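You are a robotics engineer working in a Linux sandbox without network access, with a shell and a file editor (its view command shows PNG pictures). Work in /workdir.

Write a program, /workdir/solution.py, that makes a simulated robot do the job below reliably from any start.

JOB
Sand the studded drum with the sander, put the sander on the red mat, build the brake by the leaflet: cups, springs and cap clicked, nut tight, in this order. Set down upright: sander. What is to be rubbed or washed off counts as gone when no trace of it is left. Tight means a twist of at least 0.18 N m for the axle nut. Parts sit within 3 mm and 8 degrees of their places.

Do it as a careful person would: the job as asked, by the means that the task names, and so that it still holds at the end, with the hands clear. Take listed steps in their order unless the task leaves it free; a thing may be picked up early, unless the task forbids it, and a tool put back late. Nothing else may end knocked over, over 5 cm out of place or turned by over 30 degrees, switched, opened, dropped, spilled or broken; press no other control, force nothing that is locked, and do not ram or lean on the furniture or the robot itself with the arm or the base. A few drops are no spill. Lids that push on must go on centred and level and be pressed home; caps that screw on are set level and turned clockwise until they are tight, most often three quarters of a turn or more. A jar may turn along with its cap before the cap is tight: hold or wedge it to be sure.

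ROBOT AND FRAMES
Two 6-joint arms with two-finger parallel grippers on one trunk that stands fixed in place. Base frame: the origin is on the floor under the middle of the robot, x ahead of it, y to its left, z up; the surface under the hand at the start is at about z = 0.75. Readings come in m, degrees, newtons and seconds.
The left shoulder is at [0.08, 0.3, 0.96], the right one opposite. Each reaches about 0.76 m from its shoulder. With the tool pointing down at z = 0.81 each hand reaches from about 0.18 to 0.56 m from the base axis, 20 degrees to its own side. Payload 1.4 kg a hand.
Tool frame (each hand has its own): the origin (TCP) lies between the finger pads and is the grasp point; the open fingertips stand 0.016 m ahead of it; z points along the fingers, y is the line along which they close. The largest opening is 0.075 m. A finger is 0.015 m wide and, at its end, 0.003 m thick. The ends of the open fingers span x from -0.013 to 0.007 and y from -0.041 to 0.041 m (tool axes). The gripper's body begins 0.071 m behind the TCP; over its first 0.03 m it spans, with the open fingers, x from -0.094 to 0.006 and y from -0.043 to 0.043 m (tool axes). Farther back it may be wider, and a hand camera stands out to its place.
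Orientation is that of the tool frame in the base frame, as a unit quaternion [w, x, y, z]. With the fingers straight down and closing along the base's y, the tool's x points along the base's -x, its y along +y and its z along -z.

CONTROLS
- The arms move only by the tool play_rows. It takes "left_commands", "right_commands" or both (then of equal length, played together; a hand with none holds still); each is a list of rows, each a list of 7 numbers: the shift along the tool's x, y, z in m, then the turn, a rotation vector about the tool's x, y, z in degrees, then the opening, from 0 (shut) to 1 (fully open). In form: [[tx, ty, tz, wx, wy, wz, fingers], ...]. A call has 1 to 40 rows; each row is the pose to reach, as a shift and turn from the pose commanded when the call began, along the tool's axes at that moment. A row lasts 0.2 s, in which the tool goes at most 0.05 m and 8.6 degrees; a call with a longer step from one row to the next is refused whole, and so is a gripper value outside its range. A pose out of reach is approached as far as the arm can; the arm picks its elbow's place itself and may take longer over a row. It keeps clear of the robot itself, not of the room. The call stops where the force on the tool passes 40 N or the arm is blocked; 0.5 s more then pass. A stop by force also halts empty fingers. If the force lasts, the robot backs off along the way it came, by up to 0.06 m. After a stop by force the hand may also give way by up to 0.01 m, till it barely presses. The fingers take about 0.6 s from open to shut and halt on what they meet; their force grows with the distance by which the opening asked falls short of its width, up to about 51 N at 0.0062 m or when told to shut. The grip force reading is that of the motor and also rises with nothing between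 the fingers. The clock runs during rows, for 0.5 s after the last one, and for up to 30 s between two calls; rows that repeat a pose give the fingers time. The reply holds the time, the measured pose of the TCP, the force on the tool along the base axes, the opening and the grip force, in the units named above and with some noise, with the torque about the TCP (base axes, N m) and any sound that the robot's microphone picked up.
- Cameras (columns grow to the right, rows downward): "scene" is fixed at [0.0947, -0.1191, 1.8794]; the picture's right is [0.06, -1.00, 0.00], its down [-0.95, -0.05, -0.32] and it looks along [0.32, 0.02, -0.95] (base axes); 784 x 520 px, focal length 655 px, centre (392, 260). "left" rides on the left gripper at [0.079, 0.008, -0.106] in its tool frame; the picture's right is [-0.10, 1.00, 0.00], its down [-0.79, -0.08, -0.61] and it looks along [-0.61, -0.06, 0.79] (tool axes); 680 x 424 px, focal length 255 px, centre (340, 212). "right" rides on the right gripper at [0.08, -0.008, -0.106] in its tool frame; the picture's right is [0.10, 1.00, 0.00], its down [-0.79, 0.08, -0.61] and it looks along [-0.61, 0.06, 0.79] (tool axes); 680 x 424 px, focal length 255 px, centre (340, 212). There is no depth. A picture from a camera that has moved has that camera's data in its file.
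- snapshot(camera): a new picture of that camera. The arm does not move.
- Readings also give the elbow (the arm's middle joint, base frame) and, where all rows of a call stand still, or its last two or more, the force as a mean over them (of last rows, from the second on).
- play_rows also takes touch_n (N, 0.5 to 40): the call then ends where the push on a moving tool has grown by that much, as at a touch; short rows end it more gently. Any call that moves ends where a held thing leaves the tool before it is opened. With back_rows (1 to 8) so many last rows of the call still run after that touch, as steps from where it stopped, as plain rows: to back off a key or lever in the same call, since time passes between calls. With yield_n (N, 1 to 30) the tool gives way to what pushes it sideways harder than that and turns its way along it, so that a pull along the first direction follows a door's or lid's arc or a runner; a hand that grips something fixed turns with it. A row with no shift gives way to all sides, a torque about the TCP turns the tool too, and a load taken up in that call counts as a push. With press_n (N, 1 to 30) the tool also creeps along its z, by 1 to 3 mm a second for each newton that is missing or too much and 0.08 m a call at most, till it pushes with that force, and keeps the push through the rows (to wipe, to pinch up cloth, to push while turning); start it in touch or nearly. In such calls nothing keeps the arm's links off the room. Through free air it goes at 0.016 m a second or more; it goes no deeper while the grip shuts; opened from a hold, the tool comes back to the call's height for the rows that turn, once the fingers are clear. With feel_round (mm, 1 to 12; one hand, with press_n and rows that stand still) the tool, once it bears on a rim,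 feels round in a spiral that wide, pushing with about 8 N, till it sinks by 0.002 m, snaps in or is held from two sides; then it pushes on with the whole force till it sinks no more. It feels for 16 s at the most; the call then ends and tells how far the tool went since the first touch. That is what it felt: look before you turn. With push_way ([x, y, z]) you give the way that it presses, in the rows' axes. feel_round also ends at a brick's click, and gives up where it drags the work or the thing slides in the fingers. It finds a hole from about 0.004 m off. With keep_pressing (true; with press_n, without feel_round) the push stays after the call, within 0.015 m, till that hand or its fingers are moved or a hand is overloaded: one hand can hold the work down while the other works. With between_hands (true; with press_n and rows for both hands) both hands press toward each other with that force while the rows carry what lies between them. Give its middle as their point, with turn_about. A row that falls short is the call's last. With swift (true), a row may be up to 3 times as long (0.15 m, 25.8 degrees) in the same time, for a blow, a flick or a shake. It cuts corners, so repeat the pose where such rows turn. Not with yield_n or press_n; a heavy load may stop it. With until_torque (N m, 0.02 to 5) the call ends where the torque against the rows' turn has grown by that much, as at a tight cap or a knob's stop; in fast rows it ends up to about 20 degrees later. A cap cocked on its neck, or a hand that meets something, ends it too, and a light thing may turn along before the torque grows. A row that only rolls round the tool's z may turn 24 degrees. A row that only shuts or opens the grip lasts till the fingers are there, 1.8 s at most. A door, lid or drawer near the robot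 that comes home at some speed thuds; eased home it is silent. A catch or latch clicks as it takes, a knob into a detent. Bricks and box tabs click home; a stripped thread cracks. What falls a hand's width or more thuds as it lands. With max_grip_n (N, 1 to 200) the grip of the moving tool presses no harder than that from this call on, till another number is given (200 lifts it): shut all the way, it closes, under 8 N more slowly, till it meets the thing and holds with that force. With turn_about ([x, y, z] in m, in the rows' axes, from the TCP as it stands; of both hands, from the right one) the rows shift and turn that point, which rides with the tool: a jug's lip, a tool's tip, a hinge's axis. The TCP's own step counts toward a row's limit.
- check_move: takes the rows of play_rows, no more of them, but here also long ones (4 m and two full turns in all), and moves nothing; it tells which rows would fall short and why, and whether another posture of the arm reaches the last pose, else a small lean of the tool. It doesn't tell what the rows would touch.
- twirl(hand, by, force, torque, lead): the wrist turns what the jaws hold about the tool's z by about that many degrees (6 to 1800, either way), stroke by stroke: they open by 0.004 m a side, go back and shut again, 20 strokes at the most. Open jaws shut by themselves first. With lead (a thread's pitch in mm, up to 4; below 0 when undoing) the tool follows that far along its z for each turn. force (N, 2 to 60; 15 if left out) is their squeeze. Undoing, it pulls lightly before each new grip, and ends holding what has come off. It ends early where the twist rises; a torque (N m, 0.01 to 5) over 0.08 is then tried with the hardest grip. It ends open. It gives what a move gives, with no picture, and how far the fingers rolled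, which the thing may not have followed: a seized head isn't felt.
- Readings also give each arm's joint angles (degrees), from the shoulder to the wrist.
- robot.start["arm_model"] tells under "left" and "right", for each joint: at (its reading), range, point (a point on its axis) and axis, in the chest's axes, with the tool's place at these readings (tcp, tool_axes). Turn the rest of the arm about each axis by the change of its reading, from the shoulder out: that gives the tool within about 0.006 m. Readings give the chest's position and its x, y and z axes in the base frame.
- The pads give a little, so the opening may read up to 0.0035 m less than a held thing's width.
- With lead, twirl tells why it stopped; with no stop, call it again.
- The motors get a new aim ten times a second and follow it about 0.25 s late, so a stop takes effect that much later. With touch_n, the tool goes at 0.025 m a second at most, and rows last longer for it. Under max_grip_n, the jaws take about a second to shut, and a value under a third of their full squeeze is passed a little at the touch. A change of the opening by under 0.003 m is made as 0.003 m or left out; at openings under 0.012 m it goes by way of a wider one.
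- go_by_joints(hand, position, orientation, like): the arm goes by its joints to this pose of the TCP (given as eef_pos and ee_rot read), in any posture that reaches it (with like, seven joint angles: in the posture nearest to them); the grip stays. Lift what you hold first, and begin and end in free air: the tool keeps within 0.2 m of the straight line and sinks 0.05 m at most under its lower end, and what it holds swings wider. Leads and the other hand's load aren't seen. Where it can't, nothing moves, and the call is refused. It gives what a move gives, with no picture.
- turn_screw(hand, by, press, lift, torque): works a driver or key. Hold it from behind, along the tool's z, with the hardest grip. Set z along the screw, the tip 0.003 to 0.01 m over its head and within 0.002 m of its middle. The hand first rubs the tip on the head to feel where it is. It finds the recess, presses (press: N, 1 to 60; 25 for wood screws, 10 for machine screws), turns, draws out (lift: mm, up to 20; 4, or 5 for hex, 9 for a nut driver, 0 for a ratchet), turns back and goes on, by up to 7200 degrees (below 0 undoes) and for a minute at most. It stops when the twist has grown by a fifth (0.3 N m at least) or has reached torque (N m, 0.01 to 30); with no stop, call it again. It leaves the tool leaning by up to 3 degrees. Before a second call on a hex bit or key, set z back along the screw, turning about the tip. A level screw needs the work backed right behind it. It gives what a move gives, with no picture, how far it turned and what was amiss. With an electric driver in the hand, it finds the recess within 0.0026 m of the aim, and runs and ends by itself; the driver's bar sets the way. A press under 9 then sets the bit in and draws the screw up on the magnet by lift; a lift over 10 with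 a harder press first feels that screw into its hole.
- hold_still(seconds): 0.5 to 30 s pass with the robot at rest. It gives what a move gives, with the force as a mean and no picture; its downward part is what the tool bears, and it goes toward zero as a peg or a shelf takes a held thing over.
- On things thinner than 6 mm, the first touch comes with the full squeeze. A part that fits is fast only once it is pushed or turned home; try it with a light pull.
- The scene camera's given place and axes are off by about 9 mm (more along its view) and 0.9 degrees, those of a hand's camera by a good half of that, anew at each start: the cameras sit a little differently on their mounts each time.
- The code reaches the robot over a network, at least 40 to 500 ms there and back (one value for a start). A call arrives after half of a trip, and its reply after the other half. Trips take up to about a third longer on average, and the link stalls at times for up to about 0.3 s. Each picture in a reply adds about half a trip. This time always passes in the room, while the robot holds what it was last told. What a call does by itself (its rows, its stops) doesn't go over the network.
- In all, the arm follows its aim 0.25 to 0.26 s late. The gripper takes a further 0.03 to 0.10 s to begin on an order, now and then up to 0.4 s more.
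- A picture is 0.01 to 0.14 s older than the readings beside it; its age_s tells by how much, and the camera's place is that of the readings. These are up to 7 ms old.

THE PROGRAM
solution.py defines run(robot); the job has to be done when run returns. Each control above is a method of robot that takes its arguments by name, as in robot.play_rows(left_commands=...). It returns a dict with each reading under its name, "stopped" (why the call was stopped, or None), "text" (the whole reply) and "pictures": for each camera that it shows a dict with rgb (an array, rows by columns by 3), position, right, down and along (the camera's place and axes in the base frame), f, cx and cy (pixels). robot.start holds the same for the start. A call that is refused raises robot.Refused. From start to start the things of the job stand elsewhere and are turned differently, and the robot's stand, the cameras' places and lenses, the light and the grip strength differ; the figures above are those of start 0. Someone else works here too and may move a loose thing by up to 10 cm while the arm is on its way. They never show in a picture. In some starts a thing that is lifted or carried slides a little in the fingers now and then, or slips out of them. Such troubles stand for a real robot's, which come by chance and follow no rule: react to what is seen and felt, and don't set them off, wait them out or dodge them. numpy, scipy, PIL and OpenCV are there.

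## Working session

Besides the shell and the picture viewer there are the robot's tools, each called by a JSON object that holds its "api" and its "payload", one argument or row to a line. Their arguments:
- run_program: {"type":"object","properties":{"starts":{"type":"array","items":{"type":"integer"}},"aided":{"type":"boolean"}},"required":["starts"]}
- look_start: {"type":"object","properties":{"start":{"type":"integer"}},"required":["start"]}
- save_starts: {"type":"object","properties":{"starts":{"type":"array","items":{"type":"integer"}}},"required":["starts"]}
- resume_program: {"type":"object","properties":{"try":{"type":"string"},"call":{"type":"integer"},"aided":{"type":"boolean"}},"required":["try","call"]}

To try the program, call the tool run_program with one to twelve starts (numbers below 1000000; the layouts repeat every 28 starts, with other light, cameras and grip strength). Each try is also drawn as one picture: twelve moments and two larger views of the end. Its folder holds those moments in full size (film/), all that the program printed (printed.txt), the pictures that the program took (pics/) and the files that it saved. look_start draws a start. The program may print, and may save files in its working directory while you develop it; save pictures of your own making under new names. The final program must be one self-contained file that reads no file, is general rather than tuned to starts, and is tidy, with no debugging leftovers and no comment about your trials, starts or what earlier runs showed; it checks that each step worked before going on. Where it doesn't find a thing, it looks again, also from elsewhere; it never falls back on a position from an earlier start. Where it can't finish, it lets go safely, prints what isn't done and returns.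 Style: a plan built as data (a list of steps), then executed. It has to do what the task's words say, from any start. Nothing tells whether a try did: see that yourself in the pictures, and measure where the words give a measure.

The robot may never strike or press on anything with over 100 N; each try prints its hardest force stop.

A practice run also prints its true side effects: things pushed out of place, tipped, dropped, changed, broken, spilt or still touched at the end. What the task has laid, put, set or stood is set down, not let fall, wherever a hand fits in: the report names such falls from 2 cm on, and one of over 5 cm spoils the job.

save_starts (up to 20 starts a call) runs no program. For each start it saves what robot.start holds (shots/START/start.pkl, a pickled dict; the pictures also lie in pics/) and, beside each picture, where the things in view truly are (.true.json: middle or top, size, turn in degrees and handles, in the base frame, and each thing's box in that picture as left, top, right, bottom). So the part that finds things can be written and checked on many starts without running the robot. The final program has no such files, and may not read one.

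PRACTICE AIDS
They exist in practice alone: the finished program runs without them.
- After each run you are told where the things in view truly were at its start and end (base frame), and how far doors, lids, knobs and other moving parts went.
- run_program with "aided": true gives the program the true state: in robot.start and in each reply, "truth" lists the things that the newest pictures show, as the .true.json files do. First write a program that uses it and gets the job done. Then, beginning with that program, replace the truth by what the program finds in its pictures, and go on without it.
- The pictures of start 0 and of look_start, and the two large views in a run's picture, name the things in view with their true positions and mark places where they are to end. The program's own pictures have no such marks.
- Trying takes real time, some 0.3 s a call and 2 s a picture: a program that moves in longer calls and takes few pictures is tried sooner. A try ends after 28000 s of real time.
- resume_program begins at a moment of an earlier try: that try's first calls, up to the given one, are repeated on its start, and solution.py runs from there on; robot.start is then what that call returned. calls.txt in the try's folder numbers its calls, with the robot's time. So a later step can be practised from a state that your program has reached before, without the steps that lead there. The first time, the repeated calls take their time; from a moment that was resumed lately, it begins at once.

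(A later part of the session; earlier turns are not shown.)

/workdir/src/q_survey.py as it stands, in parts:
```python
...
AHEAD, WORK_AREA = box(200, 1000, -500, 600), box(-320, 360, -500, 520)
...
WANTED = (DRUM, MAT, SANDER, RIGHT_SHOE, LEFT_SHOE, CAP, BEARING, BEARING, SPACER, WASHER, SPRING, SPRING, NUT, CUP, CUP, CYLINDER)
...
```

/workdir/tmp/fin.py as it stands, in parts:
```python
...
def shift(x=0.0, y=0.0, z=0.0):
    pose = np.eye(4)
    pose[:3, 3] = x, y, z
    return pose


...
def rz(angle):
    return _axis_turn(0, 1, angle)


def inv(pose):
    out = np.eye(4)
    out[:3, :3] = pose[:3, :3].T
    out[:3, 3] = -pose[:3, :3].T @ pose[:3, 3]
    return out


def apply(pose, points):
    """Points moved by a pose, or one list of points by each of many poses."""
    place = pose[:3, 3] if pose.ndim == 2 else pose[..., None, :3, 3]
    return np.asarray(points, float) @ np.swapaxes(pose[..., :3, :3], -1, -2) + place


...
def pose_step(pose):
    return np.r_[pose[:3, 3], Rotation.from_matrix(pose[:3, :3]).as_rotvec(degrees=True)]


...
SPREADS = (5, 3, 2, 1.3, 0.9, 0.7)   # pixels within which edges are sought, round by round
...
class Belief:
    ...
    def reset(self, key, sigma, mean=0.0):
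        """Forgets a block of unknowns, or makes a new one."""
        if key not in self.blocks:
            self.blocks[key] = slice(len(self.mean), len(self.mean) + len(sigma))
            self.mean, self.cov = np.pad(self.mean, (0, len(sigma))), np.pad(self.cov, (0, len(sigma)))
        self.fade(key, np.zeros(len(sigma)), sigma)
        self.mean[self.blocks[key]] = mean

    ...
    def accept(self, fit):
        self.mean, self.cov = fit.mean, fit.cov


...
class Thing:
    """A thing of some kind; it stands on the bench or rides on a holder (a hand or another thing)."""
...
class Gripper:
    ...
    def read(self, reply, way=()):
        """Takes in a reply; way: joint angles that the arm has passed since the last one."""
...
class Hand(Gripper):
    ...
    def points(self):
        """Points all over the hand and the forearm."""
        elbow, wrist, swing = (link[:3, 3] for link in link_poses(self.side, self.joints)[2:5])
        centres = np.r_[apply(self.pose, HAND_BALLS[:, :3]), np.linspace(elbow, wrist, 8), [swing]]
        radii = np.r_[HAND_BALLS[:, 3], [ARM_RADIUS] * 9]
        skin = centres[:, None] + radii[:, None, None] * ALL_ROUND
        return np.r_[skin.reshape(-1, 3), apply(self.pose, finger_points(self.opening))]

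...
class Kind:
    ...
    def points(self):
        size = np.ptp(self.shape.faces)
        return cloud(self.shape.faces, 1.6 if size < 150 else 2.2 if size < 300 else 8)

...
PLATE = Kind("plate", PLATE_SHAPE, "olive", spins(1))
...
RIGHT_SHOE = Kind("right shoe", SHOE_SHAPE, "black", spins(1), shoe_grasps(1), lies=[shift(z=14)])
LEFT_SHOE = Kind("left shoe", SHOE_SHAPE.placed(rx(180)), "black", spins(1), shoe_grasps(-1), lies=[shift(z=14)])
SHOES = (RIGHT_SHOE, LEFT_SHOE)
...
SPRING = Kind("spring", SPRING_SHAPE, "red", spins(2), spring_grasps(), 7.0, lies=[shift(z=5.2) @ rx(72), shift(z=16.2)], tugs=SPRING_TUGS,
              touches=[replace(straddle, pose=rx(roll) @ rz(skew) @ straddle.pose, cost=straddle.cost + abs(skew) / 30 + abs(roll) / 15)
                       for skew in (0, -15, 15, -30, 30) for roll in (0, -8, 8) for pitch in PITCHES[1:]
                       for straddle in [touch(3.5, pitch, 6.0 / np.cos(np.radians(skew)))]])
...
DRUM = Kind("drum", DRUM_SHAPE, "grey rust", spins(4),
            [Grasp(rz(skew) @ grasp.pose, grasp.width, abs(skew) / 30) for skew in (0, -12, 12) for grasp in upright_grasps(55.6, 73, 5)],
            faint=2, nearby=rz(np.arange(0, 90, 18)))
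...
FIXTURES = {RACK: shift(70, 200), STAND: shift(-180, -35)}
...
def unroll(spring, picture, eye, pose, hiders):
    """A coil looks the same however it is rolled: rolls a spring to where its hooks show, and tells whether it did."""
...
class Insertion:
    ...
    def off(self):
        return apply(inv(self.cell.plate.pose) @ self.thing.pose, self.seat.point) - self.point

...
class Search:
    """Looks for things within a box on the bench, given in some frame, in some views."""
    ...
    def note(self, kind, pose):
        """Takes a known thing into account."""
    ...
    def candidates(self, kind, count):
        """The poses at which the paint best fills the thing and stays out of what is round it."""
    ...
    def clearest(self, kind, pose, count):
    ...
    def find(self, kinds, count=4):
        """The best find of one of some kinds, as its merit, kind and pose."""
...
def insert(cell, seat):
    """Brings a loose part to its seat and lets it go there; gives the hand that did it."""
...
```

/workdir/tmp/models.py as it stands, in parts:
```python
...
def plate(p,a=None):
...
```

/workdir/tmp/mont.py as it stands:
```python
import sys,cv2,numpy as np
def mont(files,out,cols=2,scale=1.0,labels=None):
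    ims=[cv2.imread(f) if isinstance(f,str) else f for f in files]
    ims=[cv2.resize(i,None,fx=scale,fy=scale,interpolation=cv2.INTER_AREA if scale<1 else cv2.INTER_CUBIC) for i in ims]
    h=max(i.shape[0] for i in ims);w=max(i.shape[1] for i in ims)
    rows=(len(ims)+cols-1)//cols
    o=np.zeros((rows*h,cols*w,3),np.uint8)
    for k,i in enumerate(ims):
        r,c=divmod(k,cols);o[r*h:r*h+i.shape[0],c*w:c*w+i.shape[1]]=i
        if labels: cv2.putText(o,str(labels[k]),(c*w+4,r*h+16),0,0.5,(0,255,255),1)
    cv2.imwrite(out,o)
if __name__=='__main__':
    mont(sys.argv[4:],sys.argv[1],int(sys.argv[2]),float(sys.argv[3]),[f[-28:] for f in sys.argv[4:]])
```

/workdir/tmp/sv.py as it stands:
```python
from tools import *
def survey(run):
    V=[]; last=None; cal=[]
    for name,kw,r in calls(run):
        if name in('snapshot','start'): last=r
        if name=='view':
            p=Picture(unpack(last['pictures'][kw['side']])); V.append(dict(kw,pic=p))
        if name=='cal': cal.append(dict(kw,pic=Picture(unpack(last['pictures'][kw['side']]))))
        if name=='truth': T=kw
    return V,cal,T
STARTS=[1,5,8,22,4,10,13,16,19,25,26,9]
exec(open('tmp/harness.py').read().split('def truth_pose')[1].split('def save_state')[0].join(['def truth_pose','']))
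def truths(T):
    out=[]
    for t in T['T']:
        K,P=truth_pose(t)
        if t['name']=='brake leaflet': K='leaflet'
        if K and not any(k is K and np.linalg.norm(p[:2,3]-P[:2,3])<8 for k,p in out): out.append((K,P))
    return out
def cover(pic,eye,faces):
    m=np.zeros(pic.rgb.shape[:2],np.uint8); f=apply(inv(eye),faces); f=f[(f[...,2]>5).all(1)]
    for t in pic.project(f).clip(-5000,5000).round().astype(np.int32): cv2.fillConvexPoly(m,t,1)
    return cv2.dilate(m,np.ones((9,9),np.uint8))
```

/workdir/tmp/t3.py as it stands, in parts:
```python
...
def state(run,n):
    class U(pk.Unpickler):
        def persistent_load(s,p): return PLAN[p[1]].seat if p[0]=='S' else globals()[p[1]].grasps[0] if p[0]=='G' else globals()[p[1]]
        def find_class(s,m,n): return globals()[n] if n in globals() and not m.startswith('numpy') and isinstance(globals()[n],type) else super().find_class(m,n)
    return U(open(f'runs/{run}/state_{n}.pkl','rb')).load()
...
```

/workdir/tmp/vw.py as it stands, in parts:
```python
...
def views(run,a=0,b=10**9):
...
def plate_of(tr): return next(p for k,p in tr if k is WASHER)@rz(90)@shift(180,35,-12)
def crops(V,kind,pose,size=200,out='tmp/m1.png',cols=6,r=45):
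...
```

```bash
cd /workdir; cat tmp/vw.py tmp/t3.py tmp/tools.py | cut -c1-220; cat src/c_fit.py | sed -n 1,200p
```

```text
from tools import *
from types import SimpleNamespace as NS
exec(open('tmp/harness.py').read().split('def truth_pose')[1].split('def save_state')[0].join(['def truth_pose','']))
LOG=lambda *a:None
def views(run,a=0,b=10**9):
    V=[];last=None;n=0;T=[]
    for name,kw,r in calls(run):
        if name not in('view','overlay','start'): n+=1
        if name=='snapshot': last=r; side=kw['camera']
        if n>b: break
        if n>=a and isinstance(r,dict) and r.get('truth') and name=='snapshot': T+=r['truth']
        if name=='view' and n>=a:
            v=View(Picture(unpack(last['pictures'][side])),kw['eye'],kw['hiders'],kw['doubt']); v.n=n; v.side=side; V.append(v)
    out=[]
    for t in T[::-1]:
        K,P=truth_pose(t)
        if t['name']=='brake leaflet': K=LEAFLET; P=P@rz(90)
        if K and not any(k is K and np.linalg.norm(p[:2,3]-P[:2,3])<8 for k,p in out): out.append((K,P))
    return V,out
def plate_of(tr): return next(p for k,p in tr if k is WASHER)@rz(90)@shift(180,35,-12)
def crops(V,kind,pose,size=200,out='tmp/m1.png',cols=6,r=45):
    ims=[]
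    for v in V:
        c=apply(inv(v.eye)@pose,kind.middle)
        if not v.picture.shows(c[None])[0]: continue
        p=v.picture.project(c); R=r*v.picture.focal/c[2]; z=size/(2*R)
        o=cv2.warpAffine(v.picture.rgb[...,::-1].copy(),np.array([[1/z,0,p[0]-R],[0,1/z,p[1]-R]]),(size,size),flags=cv2.INTER_CUBIC|cv2.WARP_INVERSE_MAP)
        cv2.putText(o,f'{v.n}{v.side[0]} {R:.0f}',(3,14),0,.5,(0,255,255),1); ims.append(o)
    mont(ims[:18],out,min(cols,len(ims)))
from vw import *
import pickle as pk
def state(run,n):
    class U(pk.Unpickler):
        def persistent_load(s,p): return PLAN[p[1]].seat if p[0]=='S' else globals()[p[1]].grasps[0] if p[0]=='G' else globals()[p[1]]
        def find_class(s,m,n): return globals()[n] if n in globals() and not m.startswith('numpy') and isinstance(globals()[n],type) else super().find_class(m,n)
    return U(open(f'runs/{run}/state_{n}.pkl','rb')).load()
if __name__=='__main__':
  V,tr=views('061_start14',36,43); t0=time.time(); P=shift(551.7,123.2)
  S=Search(P,WORK_AREA,V,[NS(kind=PLATE,pose=P)]); m,k,p=S.find([LEAFLET]); print(m,pose_step(inv(P)@p),S.last,time.time()-t0)
  for run,st,a,b,place in (('061_start6',399,439,447,(0,0,0)),('061_start21',406,539,548,(577,117,0)),('061_start25',355,580,588,(569,172,0))):
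    cell=state(run,st); V,tr=views(run,a,b); t0=time.time()
    sp=[t for t in cell.things if t.kind is SPRING]; 
    T=[(p[:3,3].round(),) for k,p in tr if k is SPRING]
    if not any(place): place=[q[0] for q in T if q[0][2]<30][0]*[1,1,0]
    others=[t for t in cell.things if t.kind is not SPRING]+[max(sp,key=lambda t:-min(np.linalg.norm(t.pose[:2,3]-q[0][:2]) for q in T))]
    m,k,p=Search(cell.plate.pose,WORK_AREA,V,others).find([SPRING]); print(run,len(V),m,p[:3,3],time.time()-t0)
    R=Rummage(np.array(place),V,others,'spring'); m,k,p=R.find([SPRING]); print(m,apply(p,k.middle),heading(p[:,0]),lean(p),R.last,T,time.time()-t0)
import sys,json,glob,pickle,os,time
import numpy as np,cv2
sys.path.insert(0,'/workdir/tmp')
from mont import mont
np.set_printoptions(precision=2,suppress=True,linewidth=200)
G={}
for f in sorted(glob.glob('/workdir/src/[a-z]_*.py')): exec(compile(open(f).read(),f,'exec'),globals())
def load(f):
    c=json.load(open(f.replace('.png','.json'))); c['rgb']=cv2.imread(f)[...,::-1]; p=Picture(c); p.file=f; return p
def overlay(pic,items,zoom=3,crop=None,flip=True,margin=20,col=None,vis=True):
    """items: list of (shape,pose in camera)"""
    faces=[apply(p,s.faces) for s,p in items]
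    px=[]
    for k,(s,p) in enumerate(items):
        i=s.edges(inv(p)[:3,3]); P=apply(p,s.points[i]); P=P[P[:,2]>10]
        if vis: P=P[~hidden(P,np.concatenate(faces),2.5)]
        px.append(pic.project(P))
    if crop is None:
        a=px[0] if len(px[0]) else np.array([[340,212.]]); crop=[*(np.maximum(a.min(0)-margin,0)).astype(int),*np.minimum(a.max(0)+margin,pic.size).astype(int)]
    x0,y0,x1,y1=crop
    if x1<=x0+2 or y1<=y0+2: x0,y0,x1,y1=0,0,*pic.size
    im=cv2.resize(pic.rgb[y0:y1,x0:x1,::-1],None,fx=zoom,fy=zoom,interpolation=cv2.INTER_CUBIC)
    cols=[(0,255,0),(255,0,255),(255,255,0),(0,200,255),(255,100,0)]
    for k,a in enumerate(px):
        for q in a: cv2.circle(im,tuple((((q-[x0,y0]+0.5)*zoom-0.5)*16).round().astype(int).tolist()),10 if zoom<5 else 16,cols[k%5],-1,cv2.LINE_AA,4)
    return np.ascontiguousarray(im[::-1,::-1]) if flip else im
def finger_blind(pic,side):
    g=cv2.GaussianBlur(pic.rgb,(0,0),1).astype(int)
    m=np.zeros(g.shape[:2],np.uint8)
    for poly in ([[270,175],[282,200],[280,424],[100,424],[110,310]],[[412,165],[398,190],[400,424],[580,424],[580,300]]):
        poly=np.array(poly)
        if side=='right': poly[:,0]=679-poly[:,0]
        cv2.fillPoly(m,[poly],1)
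    m[310:]=1
    pic.blind=m
def read_pose(r,side):
    q=r[side+'_ee_rot']; T=np.eye(4); T[:3,:3]=Rotation.from_quat([*q[1:],q[0]]).as_matrix(); T[:3,3]=np.array(r[side+'_eef_pos'])*1000-BENCH; return T
def snaps(run,tag=None):
    L=pickle.load(open(f'runs/{run}/log.pkl','rb')); out=[]; last=L[0]['r']
    for l in L:
        if l['kind']=='snap':
            p=Picture(l['pic']); p.side=l['side']; p.tag=l['tag']; p.r=last; p.l=l
            if tag is None or l['tag']==tag: out.append(p)
        else: last=l['r']
    return out
def show(p,crop=None,zoom=1,flip=True,gamma=1):
    im=p.rgb[...,::-1]
    if crop is not None: im=im[crop[1]:crop[3],crop[0]:crop[2]]
    if gamma!=1: im=(255*(im/255.)**gamma).astype(np.uint8)
    if flip: im=im[::-1,::-1]
    return cv2.resize(im,None,fx=zoom,fy=zoom,interpolation=cv2.INTER_CUBIC)
def calls(run):
    out=[]
    with open(glob.glob(f'/workdir/runs/{run}*/calls.pkl')[0] if '_' not in run else f'/workdir/runs/{run}/calls.pkl','rb') as f:
        while True:
            try: c=pickle.load(f)
            except Exception: break
            out.append(c)
    return out
def unpack(v): return {**v,'rgb':cv2.imdecode(v['png'],1)}
LOG=lambda *a:None
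TT=lambda *a:''

# ---------------------------------------------------------------------------------------------
# Pictures, and the matching of shapes to the edges in them.
# ---------------------------------------------------------------------------------------------

NO_FACES = np.zeros((0, 3, 3))
SPREADS = (5, 3, 2, 1.3, 0.9, 0.7)   # pixels within which edges are sought, round by round


class Picture:
    """A picture with its lens; `told` is the camera's pose as the robot gives it."""

    def __init__(self, data):
        self.rgb = np.ascontiguousarray(data["rgb"])
        self.smooth = cv2.GaussianBlur(self.rgb.astype(np.float32), (0, 0), 0.6)
        self.focal, self.centre = data["f"], np.array([data["cx"] - 0.5, data["cy"] - 0.5])
        self.size = np.array(self.rgb.shape[1::-1])
        self.told = np.eye(4)
        self.told[:3, :3] = Rotation.from_matrix(np.c_[data["right"], data["down"], data["along"]]).as_matrix()
        self.told[:3, 3] = np.array(data["position"]) * 1000 - BENCH
        self.blind = np.zeros(self.rgb.shape[:2], np.uint8)

    def project(self, points):
        """Pixels of points that are given in the camera's frame."""
        return points[..., :2] / np.maximum(points[..., 2:], 1.0) * self.focal + self.centre

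    def rays(self, pixels):
        flat = (np.asarray(pixels, float) - self.centre) / self.focal
        return np.concatenate([flat, np.ones_like(flat[..., :1])], -1)

    def open_at(self, pixels, margin=3):
        inside = (pixels > margin).all(-1) & (pixels < self.size - 1 - margin).all(-1)
        column, row = np.moveaxis(np.clip(np.round(pixels), 0, self.size - 1).astype(int), -1, 0)
        return inside & (self.blind[row, column] == 0)

    def shows(self, points):
        return (points[..., 2] > 20) & self.open_at(self.project(points))

    def sample(self, pixels, image=None):
        grid = np.asarray(pixels, np.float32)
        return cv2.remap(self.smooth if image is None else image, grid[..., 0], grid[..., 1],
                         cv2.INTER_LINEAR, borderMode=cv2.BORDER_REPLICATE)


def hidden(points, faces, slack=2.0):
    """Which points lie behind one of the triangles; all in the camera's frame."""
    out = np.zeros(len(points), bool)
    if not len(points):
        return out
    spots = points[:, :2] / np.maximum(points[:, 2:], 1)
    corners = (faces[..., :2] / np.maximum(faces[..., 2:], 1)).transpose(1, 0, 2)
    faces = faces[((np.minimum.reduce(corners) < spots.max(0)) & (np.maximum.reduce(corners) > spots.min(0))).all(1)]
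    normal = np.cross(faces[:, 1] - faces[:, 0], faces[:, 2] - faces[:, 0])
    offset = np.einsum("ij,ij->i", normal, faces[:, 0])
    front = offset < -1e-6
    faces, normal, offset = faces[front], normal[front], offset[front]
    rays = unit(points).astype(np.float32)
    walls = unit(np.cross(faces, np.roll(faces, -1, 1))).astype(np.float32)
    i, j = np.nonzero((rays @ walls[:, 0].T <= 1e-7) & (rays @ walls[:, 1].T <= 1e-7) & (rays @ walls[:, 2].T <= 1e-7))
    depth = offset[j] / np.minimum(np.einsum("ij,ij->i", rays[i], normal[j]), -1e-9)
    out[i[depth < np.linalg.norm(points[i], axis=1) - slack]] = True
    return out


class Outline:
    """The edge samples of a shape that a picture shows. pose: the shape in the camera's frame."""

    def __init__(self, picture, shape, pose, others=NO_FACES):
        index = shape.edges(inv(pose)[:3, 3])
        index = index[picture.shows(apply(pose, shape.points[index]))]
        index = index[~hidden(apply(pose, shape.points[index]), apply(pose, shape.faces), 2.5)]
        points = apply(pose, shape.points[index])
        pixels = picture.project(points)
        along = picture.project(points + 0.1 * shape.tangents[index] @ pose[:3, :3].T) - pixels
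        keep = np.linalg.norm(along, axis=1) * points[:, 2] > 0.02 * picture.focal
        along = unit(along)
        across = along[:, ::-1] * [1, -1]
        beside = picture.rays(pixels + np.multiply.outer([-1.5, 1.5], across)) * points[:, 2:]
        keep &= ~hidden(beside.reshape(-1, 3), others).reshape(2, -1).any(0)
        self.picture, self.index = picture, index[keep]
        self.points, self.pixels = shape.points[self.index], pixels[keep]
        self.along, self.across = along[keep], across[keep]
        rays, normals = picture.rays(self.pixels), shape.normals[self.index]
        bright = shape.marks[self.index] == 3
        self.crease = (np.einsum("nkj,nj->nk", normals, rays @ pose[:3, :3]) < 0).all(1) & ~bright
        away = normals.sum(1) * np.where(bright[:, None], [1, 1, 0], 1) @ pose[:3, :3].T
        plane = np.cross(rays, np.c_[self.along, np.zeros(len(rays))])
        outward = np.sign(np.einsum("ij,ij->i", plane, away) * np.einsum("ij,ij->i", plane[:, :2], self.across))
        cues = shape.cues[self.index]
        self.cues = np.where(bright[:, None], PALE + cues / 2, cues) * outward[:, None]
        self.swell = outward * ~self.crease

    def contrast(self, change):
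        """How much each change of colour across a sample looks like that sample's edge."""
        signed = np.maximum(np.einsum("nsc,nc->ns", change, self.cues), 0)
        plain = np.abs(change.mean(2))
        tint = np.linalg.norm(change - change.mean(2, keepdims=True), axis=2)
        return np.where(self.crease[:, None], 0.35 * plain + 0.7 * tint, signed + 0.1 * plain)

    def search(self, reach):
        """Finds the picture's edges within reach across each sample."""
        steps = np.arange(-reach - 1.0, reach + 1.01, 0.5)
        self.offsets = self.strengths = np.zeros((0, 1))
        if len(self.index):
            line = self.pixels[:, None] + steps[:, None] * self.across[:, None]
            profile = sum(self.picture.sample(line + k * self.along[:, None]) for k in (-1.2, 0, 1.2)) / 3
            slope = self.contrast((profile[:, :-2] - profile[:, 2:]) * 120 / (profile.mean((1, 2), keepdims=True) + 20))
            before, peak, after = slope[:, :-2], slope[:, 1:-1], slope[:, 2:]
            crest = (peak > before) & (peak >= after) & (peak > 2)
            self.offsets = steps[2:-2] + 0.25 * (before - after) / np.minimum(before - 2 * peak + after, -1e-6) * crest
            self.strengths = crest * peak / (peak + 8) * 2 * peak / (slope.max(1, keepdims=True) + peak + 1e-6)
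        return self

    def gaps(self, pose, points=None):
        moved = self.picture.project(apply(pose, self.points if points is None else points))
        return np.einsum("ij,ij->i", moved - self.pixels, self.across)

    def targets(self, gaps, spread):
        """For each sample the offset that it is drawn to, and how much it counts."""
        belief = self.strengths * np.exp(-0.5 * ((self.offsets - gaps[:, None]) / spread) ** 2)
        total = belief.sum(1)
        return (belief * self.offsets).sum(1) / (total + 1e-12), total / (total + 0.15)

    def slopes(self, pose):
        """The change of each gap with a small step of the shape in its own frame, and with blur."""
        seen = apply(pose, self.points)
        pull = np.c_[self.across, -np.einsum("ij,ij->i", self.across, seen[:, :2]) / seen[:, 2]]
        pull = pull * self.picture.focal / seen[:, 2:] @ pose[:3, :3]
        return np.c_[pull, np.radians(np.cross(self.points, pull)), self.swell]

    def slide(self, reach, stride=2.0):
        """The shift in pixels at which the whole outline fits best, and how well."""
        if not len(self.index):
            return np.zeros(2), 0.0
        steps = np.arange(-reach, reach + 0.1, stride)
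        shifts = np.stack(np.meshgrid(steps, steps), -1).reshape(-1, 2)
        image = cv2.GaussianBlur(self.picture.smooth, (0, 0), stride * 0.5)
        at = self.pixels[:, None] + shifts
        inner, outer = (self.picture.sample(at + k * stride * self.across[:, None], image) for k in (-1, 1))
        slope = self.contrast((inner - outer) * 120 / ((inner + outer).mean(2, keepdims=True) / 2 + 20))
        scores = np.where(self.picture.open_at(at), slope / (slope + 15), 0.15).mean(0)
        return shifts[scores.argmax()], float(scores.max())
```

```bash
cd /workdir; sed -n '1,/^class Thing/p' src/e_belief.py
```

```text
# ---------------------------------------------------------------------------------------------
# Belief: one Gaussian over the arms' errors and the things' poses, sharpened by every picture.
# A frame is a function of the unknowns; it gives a pose and that pose's motion for each unknown.
# ---------------------------------------------------------------------------------------------


class Belief:
    def __init__(self):
        self.mean, self.cov, self.blocks = np.zeros(0), np.zeros((0, 0)), {}

    def reset(self, key, sigma, mean=0.0):
        """Forgets a block of unknowns, or makes a new one."""
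        if key not in self.blocks:
            self.blocks[key] = slice(len(self.mean), len(self.mean) + len(sigma))
            self.mean, self.cov = np.pad(self.mean, (0, len(sigma))), np.pad(self.cov, (0, len(sigma)))
        self.fade(key, np.zeros(len(sigma)), sigma)
        self.mean[self.blocks[key]] = mean

    def fade(self, key, kept, sigma):
        """Keeps a share of each unknown of a block and adds fresh doubt."""
        block = self.blocks[key]
        self.mean[block] *= kept
        self.cov[block] *= np.reshape(kept, (-1, 1))
        self.cov[:, block] *= kept
        self.cov[block, block] += np.diag(np.square(sigma))

    def stepped(self, x, key, pose, pivot, outer=None):
        """The frame at a pose within an outer one, moved by a block's step along and about a pivot's axes."""
        block = self.blocks[key]
        parent, motion = outer(x) if outer else (np.eye(4), np.zeros((6, len(x))))
        motion[:, block] += adjoint(parent @ pivot @ shift(*x[block][:3]))
        return parent @ pivot @ step_pose(x[block]) @ inv(pivot) @ pose, motion

    def slid(self, picture, camera, sight, reach):
        """The unknowns, changed so that a sight lies where its whole outline fits best, within a reach in pixels."""
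        (pose,), chain = self.relative(self.mean, camera, [sight])
        outline = Outline(picture, sight.shape, pose)
        slopes = outline.slopes(pose) @ chain
        offsets = outline.across @ outline.slide(reach)[0]
        return self.mean + self.cov @ np.linalg.solve(slopes.T @ slopes @ self.cov + 30 * np.eye(len(self.mean)), slopes.T @ offsets)

    def fit(self, picture, camera, sights, hiders=NO_FACES, reach=0, spreads=SPREADS):
        """The belief as it would be after laying the sights on the picture."""
        x = self.slid(picture, camera, sights[0], reach) if reach else self.mean.copy()
        size = 7 * len(sights)
        doubt = np.diag(np.concatenate([sight.doubt for sight in sights]) ** 2)
        extra = np.zeros(size)
        for spread in spreads:
            poses, chain = self.relative(x, camera, sights)
            faces = [apply(pose, sight.shape.faces) for sight, pose in zip(sights, poses)]
            fixed = apply(inv(camera(self.mean)[0]), hiders)
            outlines = [Outline(picture, sight.shape, pose, np.concatenate([fixed] + faces[:k] + faces[k + 1:]))
                        .search(2 * spread + 1) for k, (sight, pose) in enumerate(zip(sights, poses))]
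            prior = chain @ self.cov @ chain.T + doubt
            origin = chain @ (x - self.mean)
            all_slopes = [outline.slopes(pose) for outline, pose in zip(outlines, poses)]
            for _ in range(4):
                steps = chain @ (x - self.mean) + extra
                weight, pull, scores = np.zeros((size, size)), np.zeros(size), []
                for k, (outline, slopes) in enumerate(zip(outlines, all_slopes)):
                    block = slice(7 * k, 7 * k + 7)
                    gaps = slopes @ (steps - origin)[block]
                    targets, weights = outline.targets(gaps, spread)
                    scores.append(weights.sum() / max(len(gaps), 1))
                    weights = weights / (1 + spread) ** 2 * 2
                    weight[block, block] = slopes.T @ (slopes * weights[:, None])
                    pull[block] = slopes.T @ (weights * (targets - gaps))
                gain = np.linalg.inv(np.eye(size) + weight @ prior)
                drive = gain @ (pull + weight @ steps)
                x, extra = self.mean + self.cov @ chain.T @ drive, doubt @ drive
        linked = self.cov @ chain.T
        cov = self.cov - linked @ gain @ weight @ linked.T
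        return Fit(x, (cov + cov.T) / 2, scores, [len(outline.index) for outline in outlines],
                   float(np.sqrt(drive @ prior @ drive)))

    @staticmethod
    def relative(x, camera, sights):
        eye, eye_motion = camera(x)
        poses, chain = [], np.zeros((len(sights), 7, len(x)))
        for k, sight in enumerate(sights):
            pose, motion = sight.frame(x)
            poses.append(inv(eye) @ pose)
            chain[k, :6] = adjoint(inv(pose)) @ (motion - eye_motion)
        return poses, chain.reshape(-1, len(x))

    def accept(self, fit):
        self.mean, self.cov = fit.mean, fit.cov


@dataclass
class Fit:
    mean: np.ndarray
    cov: np.ndarray
    scores: list      # for each sight, the share of its edge samples that met an edge
    counts: list      # for each sight, the number of its edge samples in view
    surprise: float   # how far the unknowns moved, in standard deviations


@dataclass
class Sight:
    """A shape that rides on a frame."""
    shape: Shape
    frame: object

    @property
    def doubt(self):
        """The error of the model itself, as a step and as a swell of the outline in pixels."""
        reach = np.ptp(self.shape.points, axis=0).max() / 2
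        return np.r_[[0.12] * 3, [np.degrees(0.12 / reach)] * 3, 0.25]


class Thing:
```

```bash
cd /workdir; cat > tmp/t4.py <<'EOF'
from vw import *
import sys
def tried_log(S,kind,pose):
    belief=Belief(); thing=Thing(belief,kind,pose,S.doubt); o=[]
    for view in S.clearest(kind,pose,3):
        belief.reset(view,[2,2,2]+[view.doubt]*3)
        camera=functools.partial(belief.stepped,key=view,pose=view.eye,pivot=view.eye)
        fit=belief.fit(view.picture,camera,[thing.sight],np.concatenate([view.hiders,*S.faces]),round(view.doubt*view.picture.focal/40)); belief.accept(fit)
        o.append(f'{view.n}{view.side[0]} {fit.scores[0]:.2f}/{fit.counts[0]} s{fit.surprise:.1f}')
    return o,pose_step(thing.pose)[[0,1,5]]
for run,a,b,K,P in (('066_start32',45,113,DRUM,shift(596.3,107.4)),('066_start43',45,109,LEFT_SHOE,shift(495,114)@rz(-.7))):
    V,tr=views(run,a,b); TP=plate_of(tr); tp=[p for k,p in tr if k is K][0]
    crops(V,K,tp,out=f'tmp/m{1 if K is DRUM else 2}.png',r=120 if K is DRUM else 80,size=220)
    S=Search(TP,WORK_AREA,V,[NS(kind=PLATE,pose=TP)])
    print(pose_step(tp)[[0,1,5]],pose_step(TP)[[0,1,5]]); print('at truth',tried_log(S,K,tp))
    for paint,pose in S.candidates(K,3): print(round(paint,2),pose_step(pose)[[0,1,5]],tried_log(S,K,pose))
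EOF
OMP_NUM_THREADS=1 PYTHONPATH= python -c "import sys;sys.path.insert(0,'tmp');exec(open('tmp/t4.py').read())"
```

```text
Traceback (most recent call last):
  File "<string>", line 1, in <module>
    import sys;sys.path.insert(0,'tmp');exec(open('tmp/t4.py').read())
                                        ~~~~^^^^^^^^^^^^^^^^^^^^^^^^^^
  File "<string>", line 1, in <module>
    import sys;sys.path.insert(0,'tmp');exec(open('tmp/t4.py').read())
    ^^^^^^^^^^^^^^^^
  File "/workdir/tmp/vw.py", line 1, in <module>
    from tools import *
  File "/workdir/tmp/tools.py", line 2, in <module>
    import numpy as np,cv2
ModuleNotFoundError: No module named 'cv2'
```

View /workdir/tmp/m1.png

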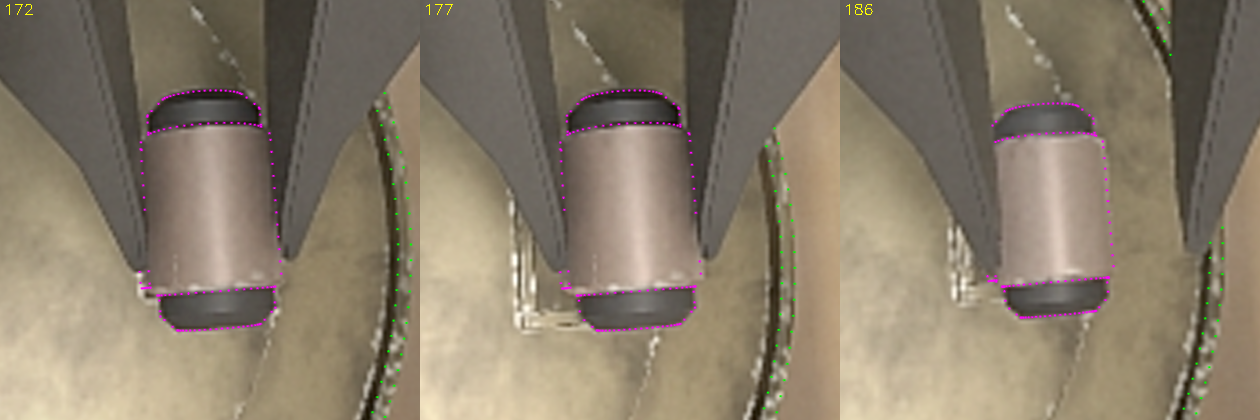

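View /workdir/tmp/m2.png

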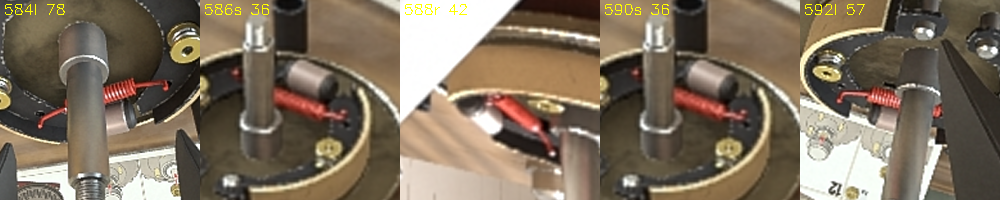

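```bash
cd /workdir; OMP_NUM_THREADS=1 python tmp/t4.py && python -c "
import cv2,numpy as np
a,b=cv2.imread('tmp/m1.png'),cv2.imread('tmp/m2.png');cv2.imwrite('tmp/m1.png',np.vstack([a[:440],b[:440]]))"
```

```text
[ 544. -273.   36.] [595. 120.   0.]
at truth (['65r 0.17/406 s2.3', '84r 0.19/334 s3.0', '67r 0.24/323 s2.4'], array([ 546.96, -269.26,   36.96]))
0.26 [ 527. -287.    0.] (['65r 0.43/404 s2.3', '107r 0.45/466 s2.2', '67r 0.41/378 s4.4'], array([ 527.64, -284.35,   15.61]))
0.16 [791. 169.   0.] (['50l 0.25/360 s2.1', '77l 0.19/259 s1.2', '100l 0.26/287 s1.8'], array([790.83, 161.57, -13.95]))
0.15 [770. -98.   0.] (['59r 0.22/372 s3.3', '109r 0.29/360 s2.8', '88r 0.25/265 s3.2'], array([764.45, -94.29,  -5.56]))
[326.24 410.32 -25.  ] [495. 120.   0.]
at truth (['71l 0.69/446 s0.7', '46l 0.67/418 s1.3', '92l 0.64/404 s1.8'], array([327.9 , 406.78, -26.01]))
0.52 [323.64 401.46 -30.  ] (['92l 0.64/404 s2.0', '71l 0.69/443 s1.2', '46l 0.68/418 s1.3'], array([327.93, 406.38, -26.06]))
0.43 [470.03 324.23 120.  ] (['92l 0.16/394 s1.1', '100l 0.49/410 s3.1', '69l 0.50/386 s1.8'], array([460.5 , 320.59, 117.66]))
0.33 [ 343.63   67.76 -105.  ] (['82r 0.21/360 s1.3', '105r 0.15/385 s2.4', '79l 0.19/356 s1.6'], array([ 349.95,   68.14, -103.83]))
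```

View /workdir/tmp/m1.png

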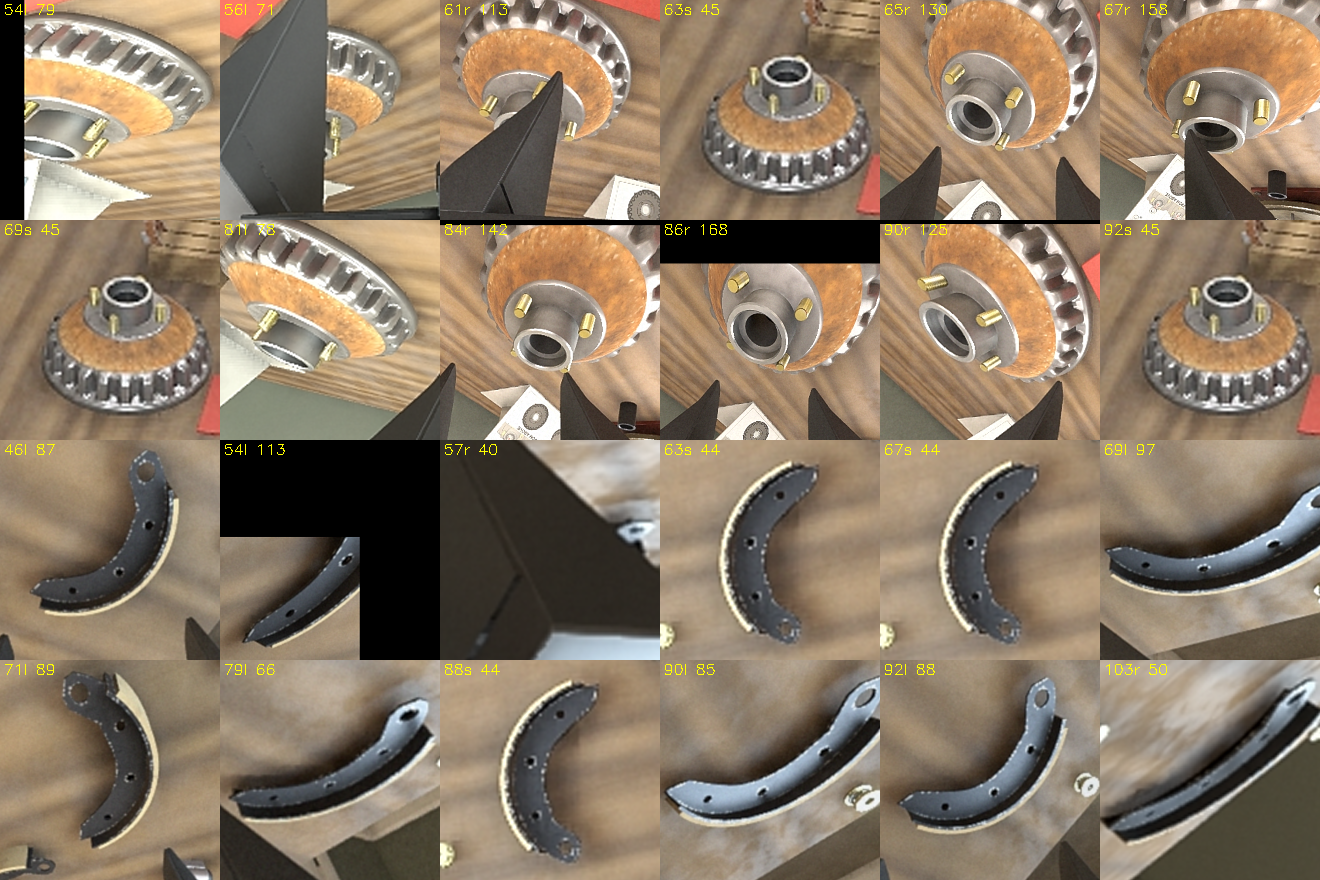

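```bash
cd /workdir; cat > tmp/t4.py <<'EOF'
from vw import *
import sys
def tried_log(S,kind,pose,R=0,cam=(2,.5),sp=SPREADS):
    belief=Belief(); thing=Thing(belief,kind,pose,S.doubt); o=[]
    for k,view in enumerate(S.clearest(kind,pose,3)):
        belief.reset(view,[cam[0]]*3+[cam[1]]*3)
        camera=functools.partial(belief.stepped,key=view,pose=view.eye,pivot=view.eye)
        fit=belief.fit(view.picture,camera,[thing.sight],np.concatenate([view.hiders,*S.faces]),R or 3,sp); belief.accept(fit)
        o.append(f'{view.n}{view.side[0]} {fit.scores[0]:.2f} s{fit.surprise:.1f}')
    return o,pose_step(thing.pose)[[0,1,5]].round()
for run,a,b,K,P in (('066_start32',45,63,DRUM,0),('066_start32',45,113,DRUM,0),('066_start43',45,109,RIGHT_SHOE,0)):
    V,tr=views(run,a,b); TP=plate_of(tr); tp=[p for k,p in tr if k is K][0]
    S=Search(TP,WORK_AREA,V,[NS(kind=PLATE,pose=TP)])
    print(run,pose_step(tp)[[0,1,5]])
    for paint,pose in S.candidates(K,8):
        if np.linalg.norm((pose-tp)[:2,3])<45:
            if K is DRUM: pose=pose@rz(36)
            print(round(paint,2),pose_step(pose)[[0,1,5]])
            for R,cam in ((3,(2,.5)),(12,(2,.5)),(20,(2,.5)),(12,(4,1)),(20,(4,1))): print('   ',R,cam,tried_log(S,K,pose,R,cam))
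EOF
OMP_NUM_THREADS=1 python tmp/t4.py; cat tmp/t1.py tmp/sets.py | cut -c1-250
```

```text
066_start32 [ 544. -273.   36.]
0.28 [ 530. -284.   36.]
    3 (2, 0.5) (['61r 0.61 s3.3', '63s 0.77 s1.0', '54l 0.68 s2.4'], array([ 527., -286.,   36.]))
    12 (2, 0.5) (['61r 0.60 s3.6', '63s 0.77 s0.9', '54l 0.68 s2.4'], array([ 528., -286.,   36.]))
    20 (2, 0.5) (['61r 0.60 s3.6', '63s 0.77 s0.9', '54l 0.68 s2.4'], array([ 528., -286.,   36.]))
    12 (4, 1) (['61r 0.61 s3.6', '63s 0.77 s1.0', '54l 0.68 s2.2'], array([ 528., -286.,   36.]))
    20 (4, 1) (['61r 0.61 s3.6', '63s 0.77 s1.0', '54l 0.68 s2.2'], array([ 528., -286.,   36.]))
066_start32 [ 544. -273.   36.]
0.26 [ 527. -287.   36.]
    3 (2, 0.5) (['107r 0.67 s1.3', '67r 0.63 s1.5', '65r 0.67 s1.0'], array([ 527., -285.,   35.]))
    12 (2, 0.5) (['107r 0.67 s1.3', '67r 0.63 s1.5', '65r 0.66 s1.0'], array([ 527., -285.,   35.]))
    20 (2, 0.5) (['107r 0.67 s1.3', '67r 0.63 s1.5', '65r 0.66 s1.0'], array([ 527., -285.,   35.]))
    12 (4, 1) (['107r 0.67 s1.2', '67r 0.63 s1.4', '65r 0.66 s0.8'], array([ 527., -284.,   35.]))
    20 (4, 1) (['107r 0.67 s1.2', '67r 0.63 s1.4', '65r 0.66 s0.8'], array([ 527., -284.,   35.]))
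066_start43 [457.63 321.83 -53.  ]
0.41 [470.54 320.36 -60.  ]
    3 (2, 0.5) (['100l 0.51 s1.5', '92l 0.49 s1.5', '69l 0.53 s1.6'], array([458., 318., -62.]))
    12 (2, 0.5) (['100l 0.57 s2.1', '92l 0.61 s1.6', '69l 0.64 s1.0'], array([458., 319., -54.]))
    20 (2, 0.5) (['100l 0.57 s2.1', '92l 0.61 s1.6', '69l 0.64 s1.0'], array([458., 319., -54.]))
    12 (4, 1) (['100l 0.65 s1.4', '92l 0.61 s0.9', '69l 0.64 s0.5'], array([458., 319., -54.]))
    20 (4, 1) (['100l 0.65 s1.4', '92l 0.61 s0.9', '69l 0.64 s0.5'], array([458., 319., -54.]))
0.28 [464.73 324.11 -15.  ]
    3 (2, 0.5) (['92l 0.20 s2.3', '90l 0.40 s1.7', '100l 0.40 s1.6'], array([459., 318., -21.]))
    12 (2, 0.5) (['92l 0.35 s1.9', '90l 0.38 s2.7', '100l 0.38 s1.8'], array([458., 319., -15.]))
    20 (2, 0.5) (['92l 0.35 s1.9', '90l 0.37 s1.8', '100l 0.39 s1.2'], array([458., 318., -14.]))
    12 (4, 1) (['92l 0.35 s1.5', '90l 0.40 s2.4', '100l 0.39 s1.1'], array([457., 317., -18.]))
    20 (4, 1) (['92l 0.35 s1.5', '90l 0.37 s1.4', '100l 0.39 s2.8'], array([458., 317., -14.]))
0.26 [ 468.11  314.27 -105.  ]
    3 (2, 0.5) (['92l 0.32 s1.3', '100l 0.38 s1.1', '65l 0.35 s0.5'], array([ 459.,  317., -100.]))
    12 (2, 0.5) (['92l 0.31 s1.2', '100l 0.38 s1.1', '65l 0.35 s0.5'], array([ 459.,  317., -100.]))
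    20 (2, 0.5) (['92l 0.31 s1.2', '100l 0.38 s1.1', '65l 0.35 s0.5'], array([ 459.,  317., -100.]))
    12 (4, 1) (['92l 0.30 s1.0', '100l 0.37 s0.8', '65l 0.33 s0.6'], array([ 459.,  317., -104.]))
    20 (4, 1) (['92l 0.30 s1.0', '100l 0.37 s0.8', '65l 0.33 s0.6'], array([ 459.,  317., -104.]))
from sets import *
ORDER=[[LEAFLET],[DRUM],[MAT],[SANDER],[RIGHT_SHOE,LEFT_SHOE],'other',[CAP],[BEARING],[BEARING],[SPACER],[WASHER],[SPRING],[SPRING],[NUT],[CUP],[CUP],[CYLINDER]]
def cell_plate(s):
    import pickle as pk
    f=sorted(glob.glob(f'runs/060_start{s}/state_*.pkl'),key=lambda f:int(f.split('_')[-1][:-4]))
    if not f: return None
    class U(pk.Unpickler):
        def persistent_load(s,p): return PLAN[p[1]].seat if p[0]=='S' else globals()[p[1]].grasps[0] if p[0]=='G' else globals()[p[1]]
    return U(open(f[0],'rb')).load().plate.pose
for s,V,tr in sets(*eval(sys.argv[1])):
    P=cell_plate(s) if os.path.exists(f'runs/060_start{s}') else sv.survey(f'057_start{s}')[2]['plate']; t0=time.time(); off=plate_of(tr)@inv(P)
    S=Search(P,WORK_AREA,V,[NS(kind=PLATE,pose=P)]+[NS(kind=k,pose=P@p) for k,p in FIXTURES.items()]); out=[]
    for kinds in ORDER:
        if kinds=='other': kinds=[RIGHT_SHOE if k is LEFT_SHOE else LEFT_SHOE]
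        m,k,p=S.find(kinds); S.note(k,p)
        c=[(np.linalg.norm(apply(p,k.middle)-apply(q,k.middle)),min(np.linalg.norm(pose_step(inv(p@u)@q)[3:]) for u in k.turns)) for K,q in tr if K is k]
        d,a=min(c) if c else (-1,0); bad=(d>15 or a>20) and k is not LEAFLET
        if bad or m<1.6 or k in(DRUM,CYLINDER): out.append(f"{k.name[-6:]}:{m:.2f}"+(f"!{d:.0f}/{a:.0f}" if bad else "")+(f"{S.last[:2]}" if bad or k is CYLINDER else ''))
    print(s,f'{time.time()-t0:.0f}s',*out,flush=True)
from vw import *
import sv
def sets(a=(1,2,4,5,7,16,23,24),b=(8,22,10,13,19,25,26,9)):
    for s in a:
        V,tr=views(f'060_start{s}',38,63); yield s,V,tr
    for s in b:
        V,cal,T=sv.survey(f'057_start{s}'); tr=[(k,p) for k,p in sv.truths(T)]
        tr=[(LEAFLET,p@rz(90)) if k=='leaflet' else (globals()[next(n for n,v in vars(sv).items() if v is k and n.isupper())],p) for k,p in tr]
        yield s,[View(v['pic'],v['eye'],v['hiders']) for v in V if v['tag'] in('survey','scene')],tr
```

```bash
cd /workdir; cat > tmp/t5.py <<'EOF'
from sets import *
from t3 import state
import sets as _s
def all_sets(which):
    for s,a in ((30,45),(32,45),(33,45),(35,45),(38,45),(40,45),(42,45),(43,45))[which::2]:
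        V,tr=views(f'066_start{s}',a,63); yield s,V,tr,state(f'066_start{s}',int(sorted(glob.glob(f'runs/066_start{s}/state_*'))[0].split('_')[-1][:-4])).plate.pose
    for s in (1,2,4,5,7,16,23,24)[which::2]:
        V,tr=views(f'060_start{s}',38,63); yield s,V,tr,state(f'060_start{s}',min(int(f.split('_')[-1][:-4]) for f in glob.glob(f'runs/060_start{s}/state_*'))).plate.pose
def make(mm,cam,sp):
    def tried(self,kind,pose):
        belief,met,count=Belief(),0.0,10
        thing=Thing(belief,kind,pose,self.doubt)
        for k,view in enumerate(self.clearest(kind,pose,3)):
            belief.reset(view,[cam]*3+[view.doubt*cam/2]*3)
            camera=functools.partial(belief.stepped,key=view,pose=view.eye,pivot=view.eye)
            size=np.ptp(kind.points[:,:2],axis=0).max()
            reach=view.picture.focal*(view.doubt/40+(not k)*min(mm*size,15)/np.linalg.norm((view.eye-pose)[:3,3]))
            fit=belief.fit(view.picture,camera,[thing.sight],np.concatenate([view.hiders,*self.faces]),round(reach),sp); belief.accept(fit)
            if kind is SPRING: unroll(thing,view.picture,camera(belief.mean)[0],thing.pose,np.concatenate([view.hiders,*self.faces]))
            met,count=met+fit.scores[0]*fit.counts[0]*np.exp(-fit.surprise**2/100),count+fit.counts[0]
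        return met/count,thing.pose
    return tried
VAR=[(0,2,SPREADS),(.1,2,SPREADS),(.1,3.5,SPREADS)]
for s,V,tr,P in all_sets(int(sys.argv[1])):
  for var in VAR:
    Search.tried=make(*var); t0=time.time()
    S=Search(P,WORK_AREA,V,[NS(kind=PLATE,pose=P)]+[NS(kind=k,pose=P@p) for k,p in FIXTURES.items()]); out=[]; off=plate_of(tr)@inv(P)
    for K in WANTED:
        m,k,p=S.find(SHOES if K in SHOES else [K]); S.note(k,p); p=off@p
        c=[(np.linalg.norm(apply(p,k.middle)-apply(q,k.middle)),min(np.linalg.norm(pose_step(inv(p@u)@q)[3:]) for u in k.turns)) for K,q in tr if K is k]
        d,a=min(c) if c else (-1,0); out.append(f'{m*100:.0f}'+('!' if d>15 or a>20 else ''))
    print(s,f'{time.time()-t0:.0f}s',*out,flush=True)
EOF
(OMP_NUM_THREADS=1 python tmp/t5.py 0 > tmp/o0.txt 2>&1 &) ; OMP_NUM_THREADS=1 timeout 570 python tmp/t5.py 1 > tmp/o1.txt 2>&1; cat tmp/o0.txt tmp/o1.txt
```

```text
30 12s 169 209 191 164 152! 176 191 168 188 196 217 215 177 228 157 161
30 13s 169 209 191 172 164 176 191 168 188 196 217 215 177 228 157 161
30 13s 170 209 191 173 164 176 191 169 189 196 217 215 177 228 158 161
33 12s 174 221 201 167 134 181 205 194 178 205 216 205 179 195 92! 198
33 12s 174 221 201 168 167 181 205 194 178 204 216 204 178 195 125! 198
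33 13s 174 221 202 168 165 181 205 194 180 205 216 205 178 195 126! 199
38 10s 175 235 190 185 179 180 202 179 196 215 216 216 172 233 163 190
38 11s 175 235 189 185 179 179 202 179 196 215 216 216 173 233 163 190
38 12s 175 235 189 184 179 180 202 179 196 215 217 215 173 233 164 190
42 10s 177 236 190 190 170 180 212 206 178 218 213 212 158 232 193 180
42 12s 177 236 191 190 170 180 212 206 178 218 213 212 158 232 193 180
42 12s 178 237 191 190 170 180 212 206 178 218 213 212 157 232 193 180
1 13s 182 241 189 163! 150 176 203 198 185 220 226 206 180 170 110! 191
1 15s 182 241 189 176 160 176 203 198 185 220 226 206 180 170 115! 191
1 14s 183 241 191 175 161 176 204 198 186 220 226 206 175 163 117! 191
4 12s 176 239 186 187 178 184 207 201 180 201 214 197 191 225 172 179
4 12s 176 239 187 187 178 184 207 201 180 201 214 197 191 225 172 179
4 13s 176 239 187 187 179 185 207 202 180 202 214 197 191 225 172 179
7 13s 190 239 202 182 159 172 205 201 194 220 221 220 193 179 108! 198
7 14s 190 239 202 182 159 172 205 201 194 220 221 220 193 179 103! 198
7 12s 191 239 203 182 159 172 204 201 195 220 221 220 193 179 101! 197
23 12s 171 229 187 172 148 177 206 209 171 200 211 196 202 225 219 186
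23 14s 171 229 187 172 148 176 206 209 172 200 211 196 202 225 219 186
32 12s 123! 236 178 184 183 187 217 213 175 205 215 201 197 214 96! 194
32 13s 176 239 178 184 183 187 217 213 175 205 215 201 197 214 100! 194
32 12s 177 238 179 185 184 187 217 213 174 205 215 201 197 214 98! 195
35 11s 164 234 189 186 159 164 200 182 165 209 207 205 183 230 89! 204
35 11s 168 234 189 186 159 164 200 182 165 209 207 205 183 230 89! 204
35 12s 169 235 190 186 160 164 200 181 167! 209 208 205 183 230 104! 204
40 10s 179 225 188 183 178 176 203 196 190 205 216 212 185 236 235 203
40 11s 179 225 188 183 178 175 203 196 190 205 216 212 185 236 235 203
40 11s 179 226 189 178 178 176 203 196 191 205 216 212 184 236 235 202
43 10s 182 234 192 189 160 177 202 200 187 216 216 213 173 235 185 170
43 12s 182 234 192 189 160 178 202 200 187 216 216 214 173 235 185 170
43 12s 182 234 193 189 160 178 203 200 188 216 217 214 173 235 185 170
2 12s 179 222 200 174 164 179 194 185 195 212 219 219 167 232 197 195
2 13s 179 222 200 174 164 178 194 185 195 212 220 219 166 232 197 195
2 14s 179 222 198 175 164 179 194 185 195 212 219 219 167 232 197 195
5 13s 184 237 188 172 169 184 202 201 193 219 212 201 166 222 189 189
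5 14s 184 237 188 172 169 184 202 201 193 219 212 201 166 222 189 189
5 13s 184 237 188 171 169 184 202 202 193 219 213 201 166 222 189 189
16 12s 181 238 186 177 173 181 195 192 187 207 230 220 185 202 171 180
16 13s 181 238 186 176 173 181 195 192 187 207 230 220 186 202 171 179
16 12s 182 238 188 177 168 181 196 192 188 207 230 220 186 202 171 179
24 11s 183 239 195 197 176 172 210 207 187 221 215 211 188 226 198 184
24 14s 183 239 195 197 176 172 210 207 187 221 215 211 188 226 198 184
24 14s 184 239 197 197 177 172 211 208 188 221 215 211 188 226 199 184
```

```bash
cd /workdir; tmp/e <<'EOF'
sub('p_find','''        thing = Thing(belief, kind, pose, self.doubt)
''','''        thing, astray = Thing(belief, kind, pose, self.doubt), min(np.ptp(kind.points[:, :2], axis=0).max() / 10, 15)
''')
sub('p_find','''            fit = belief.fit(view.picture, camera, [thing.sight], np.concatenate([view.hiders, *self.faces]),
                             round(view.doubt * view.picture.focal / 40))
''','''            reach, astray = view.picture.focal * (view.doubt / 40 + astray / np.linalg.norm((view.eye - pose)[:3, 3])), 0
            fit = belief.fit(view.picture, camera, [thing.sight], np.concatenate([view.hiders, *self.faces]), round(reach))
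''')
EOF
tmp/b 17
```

```text
!! ATTR belief sum 387
```

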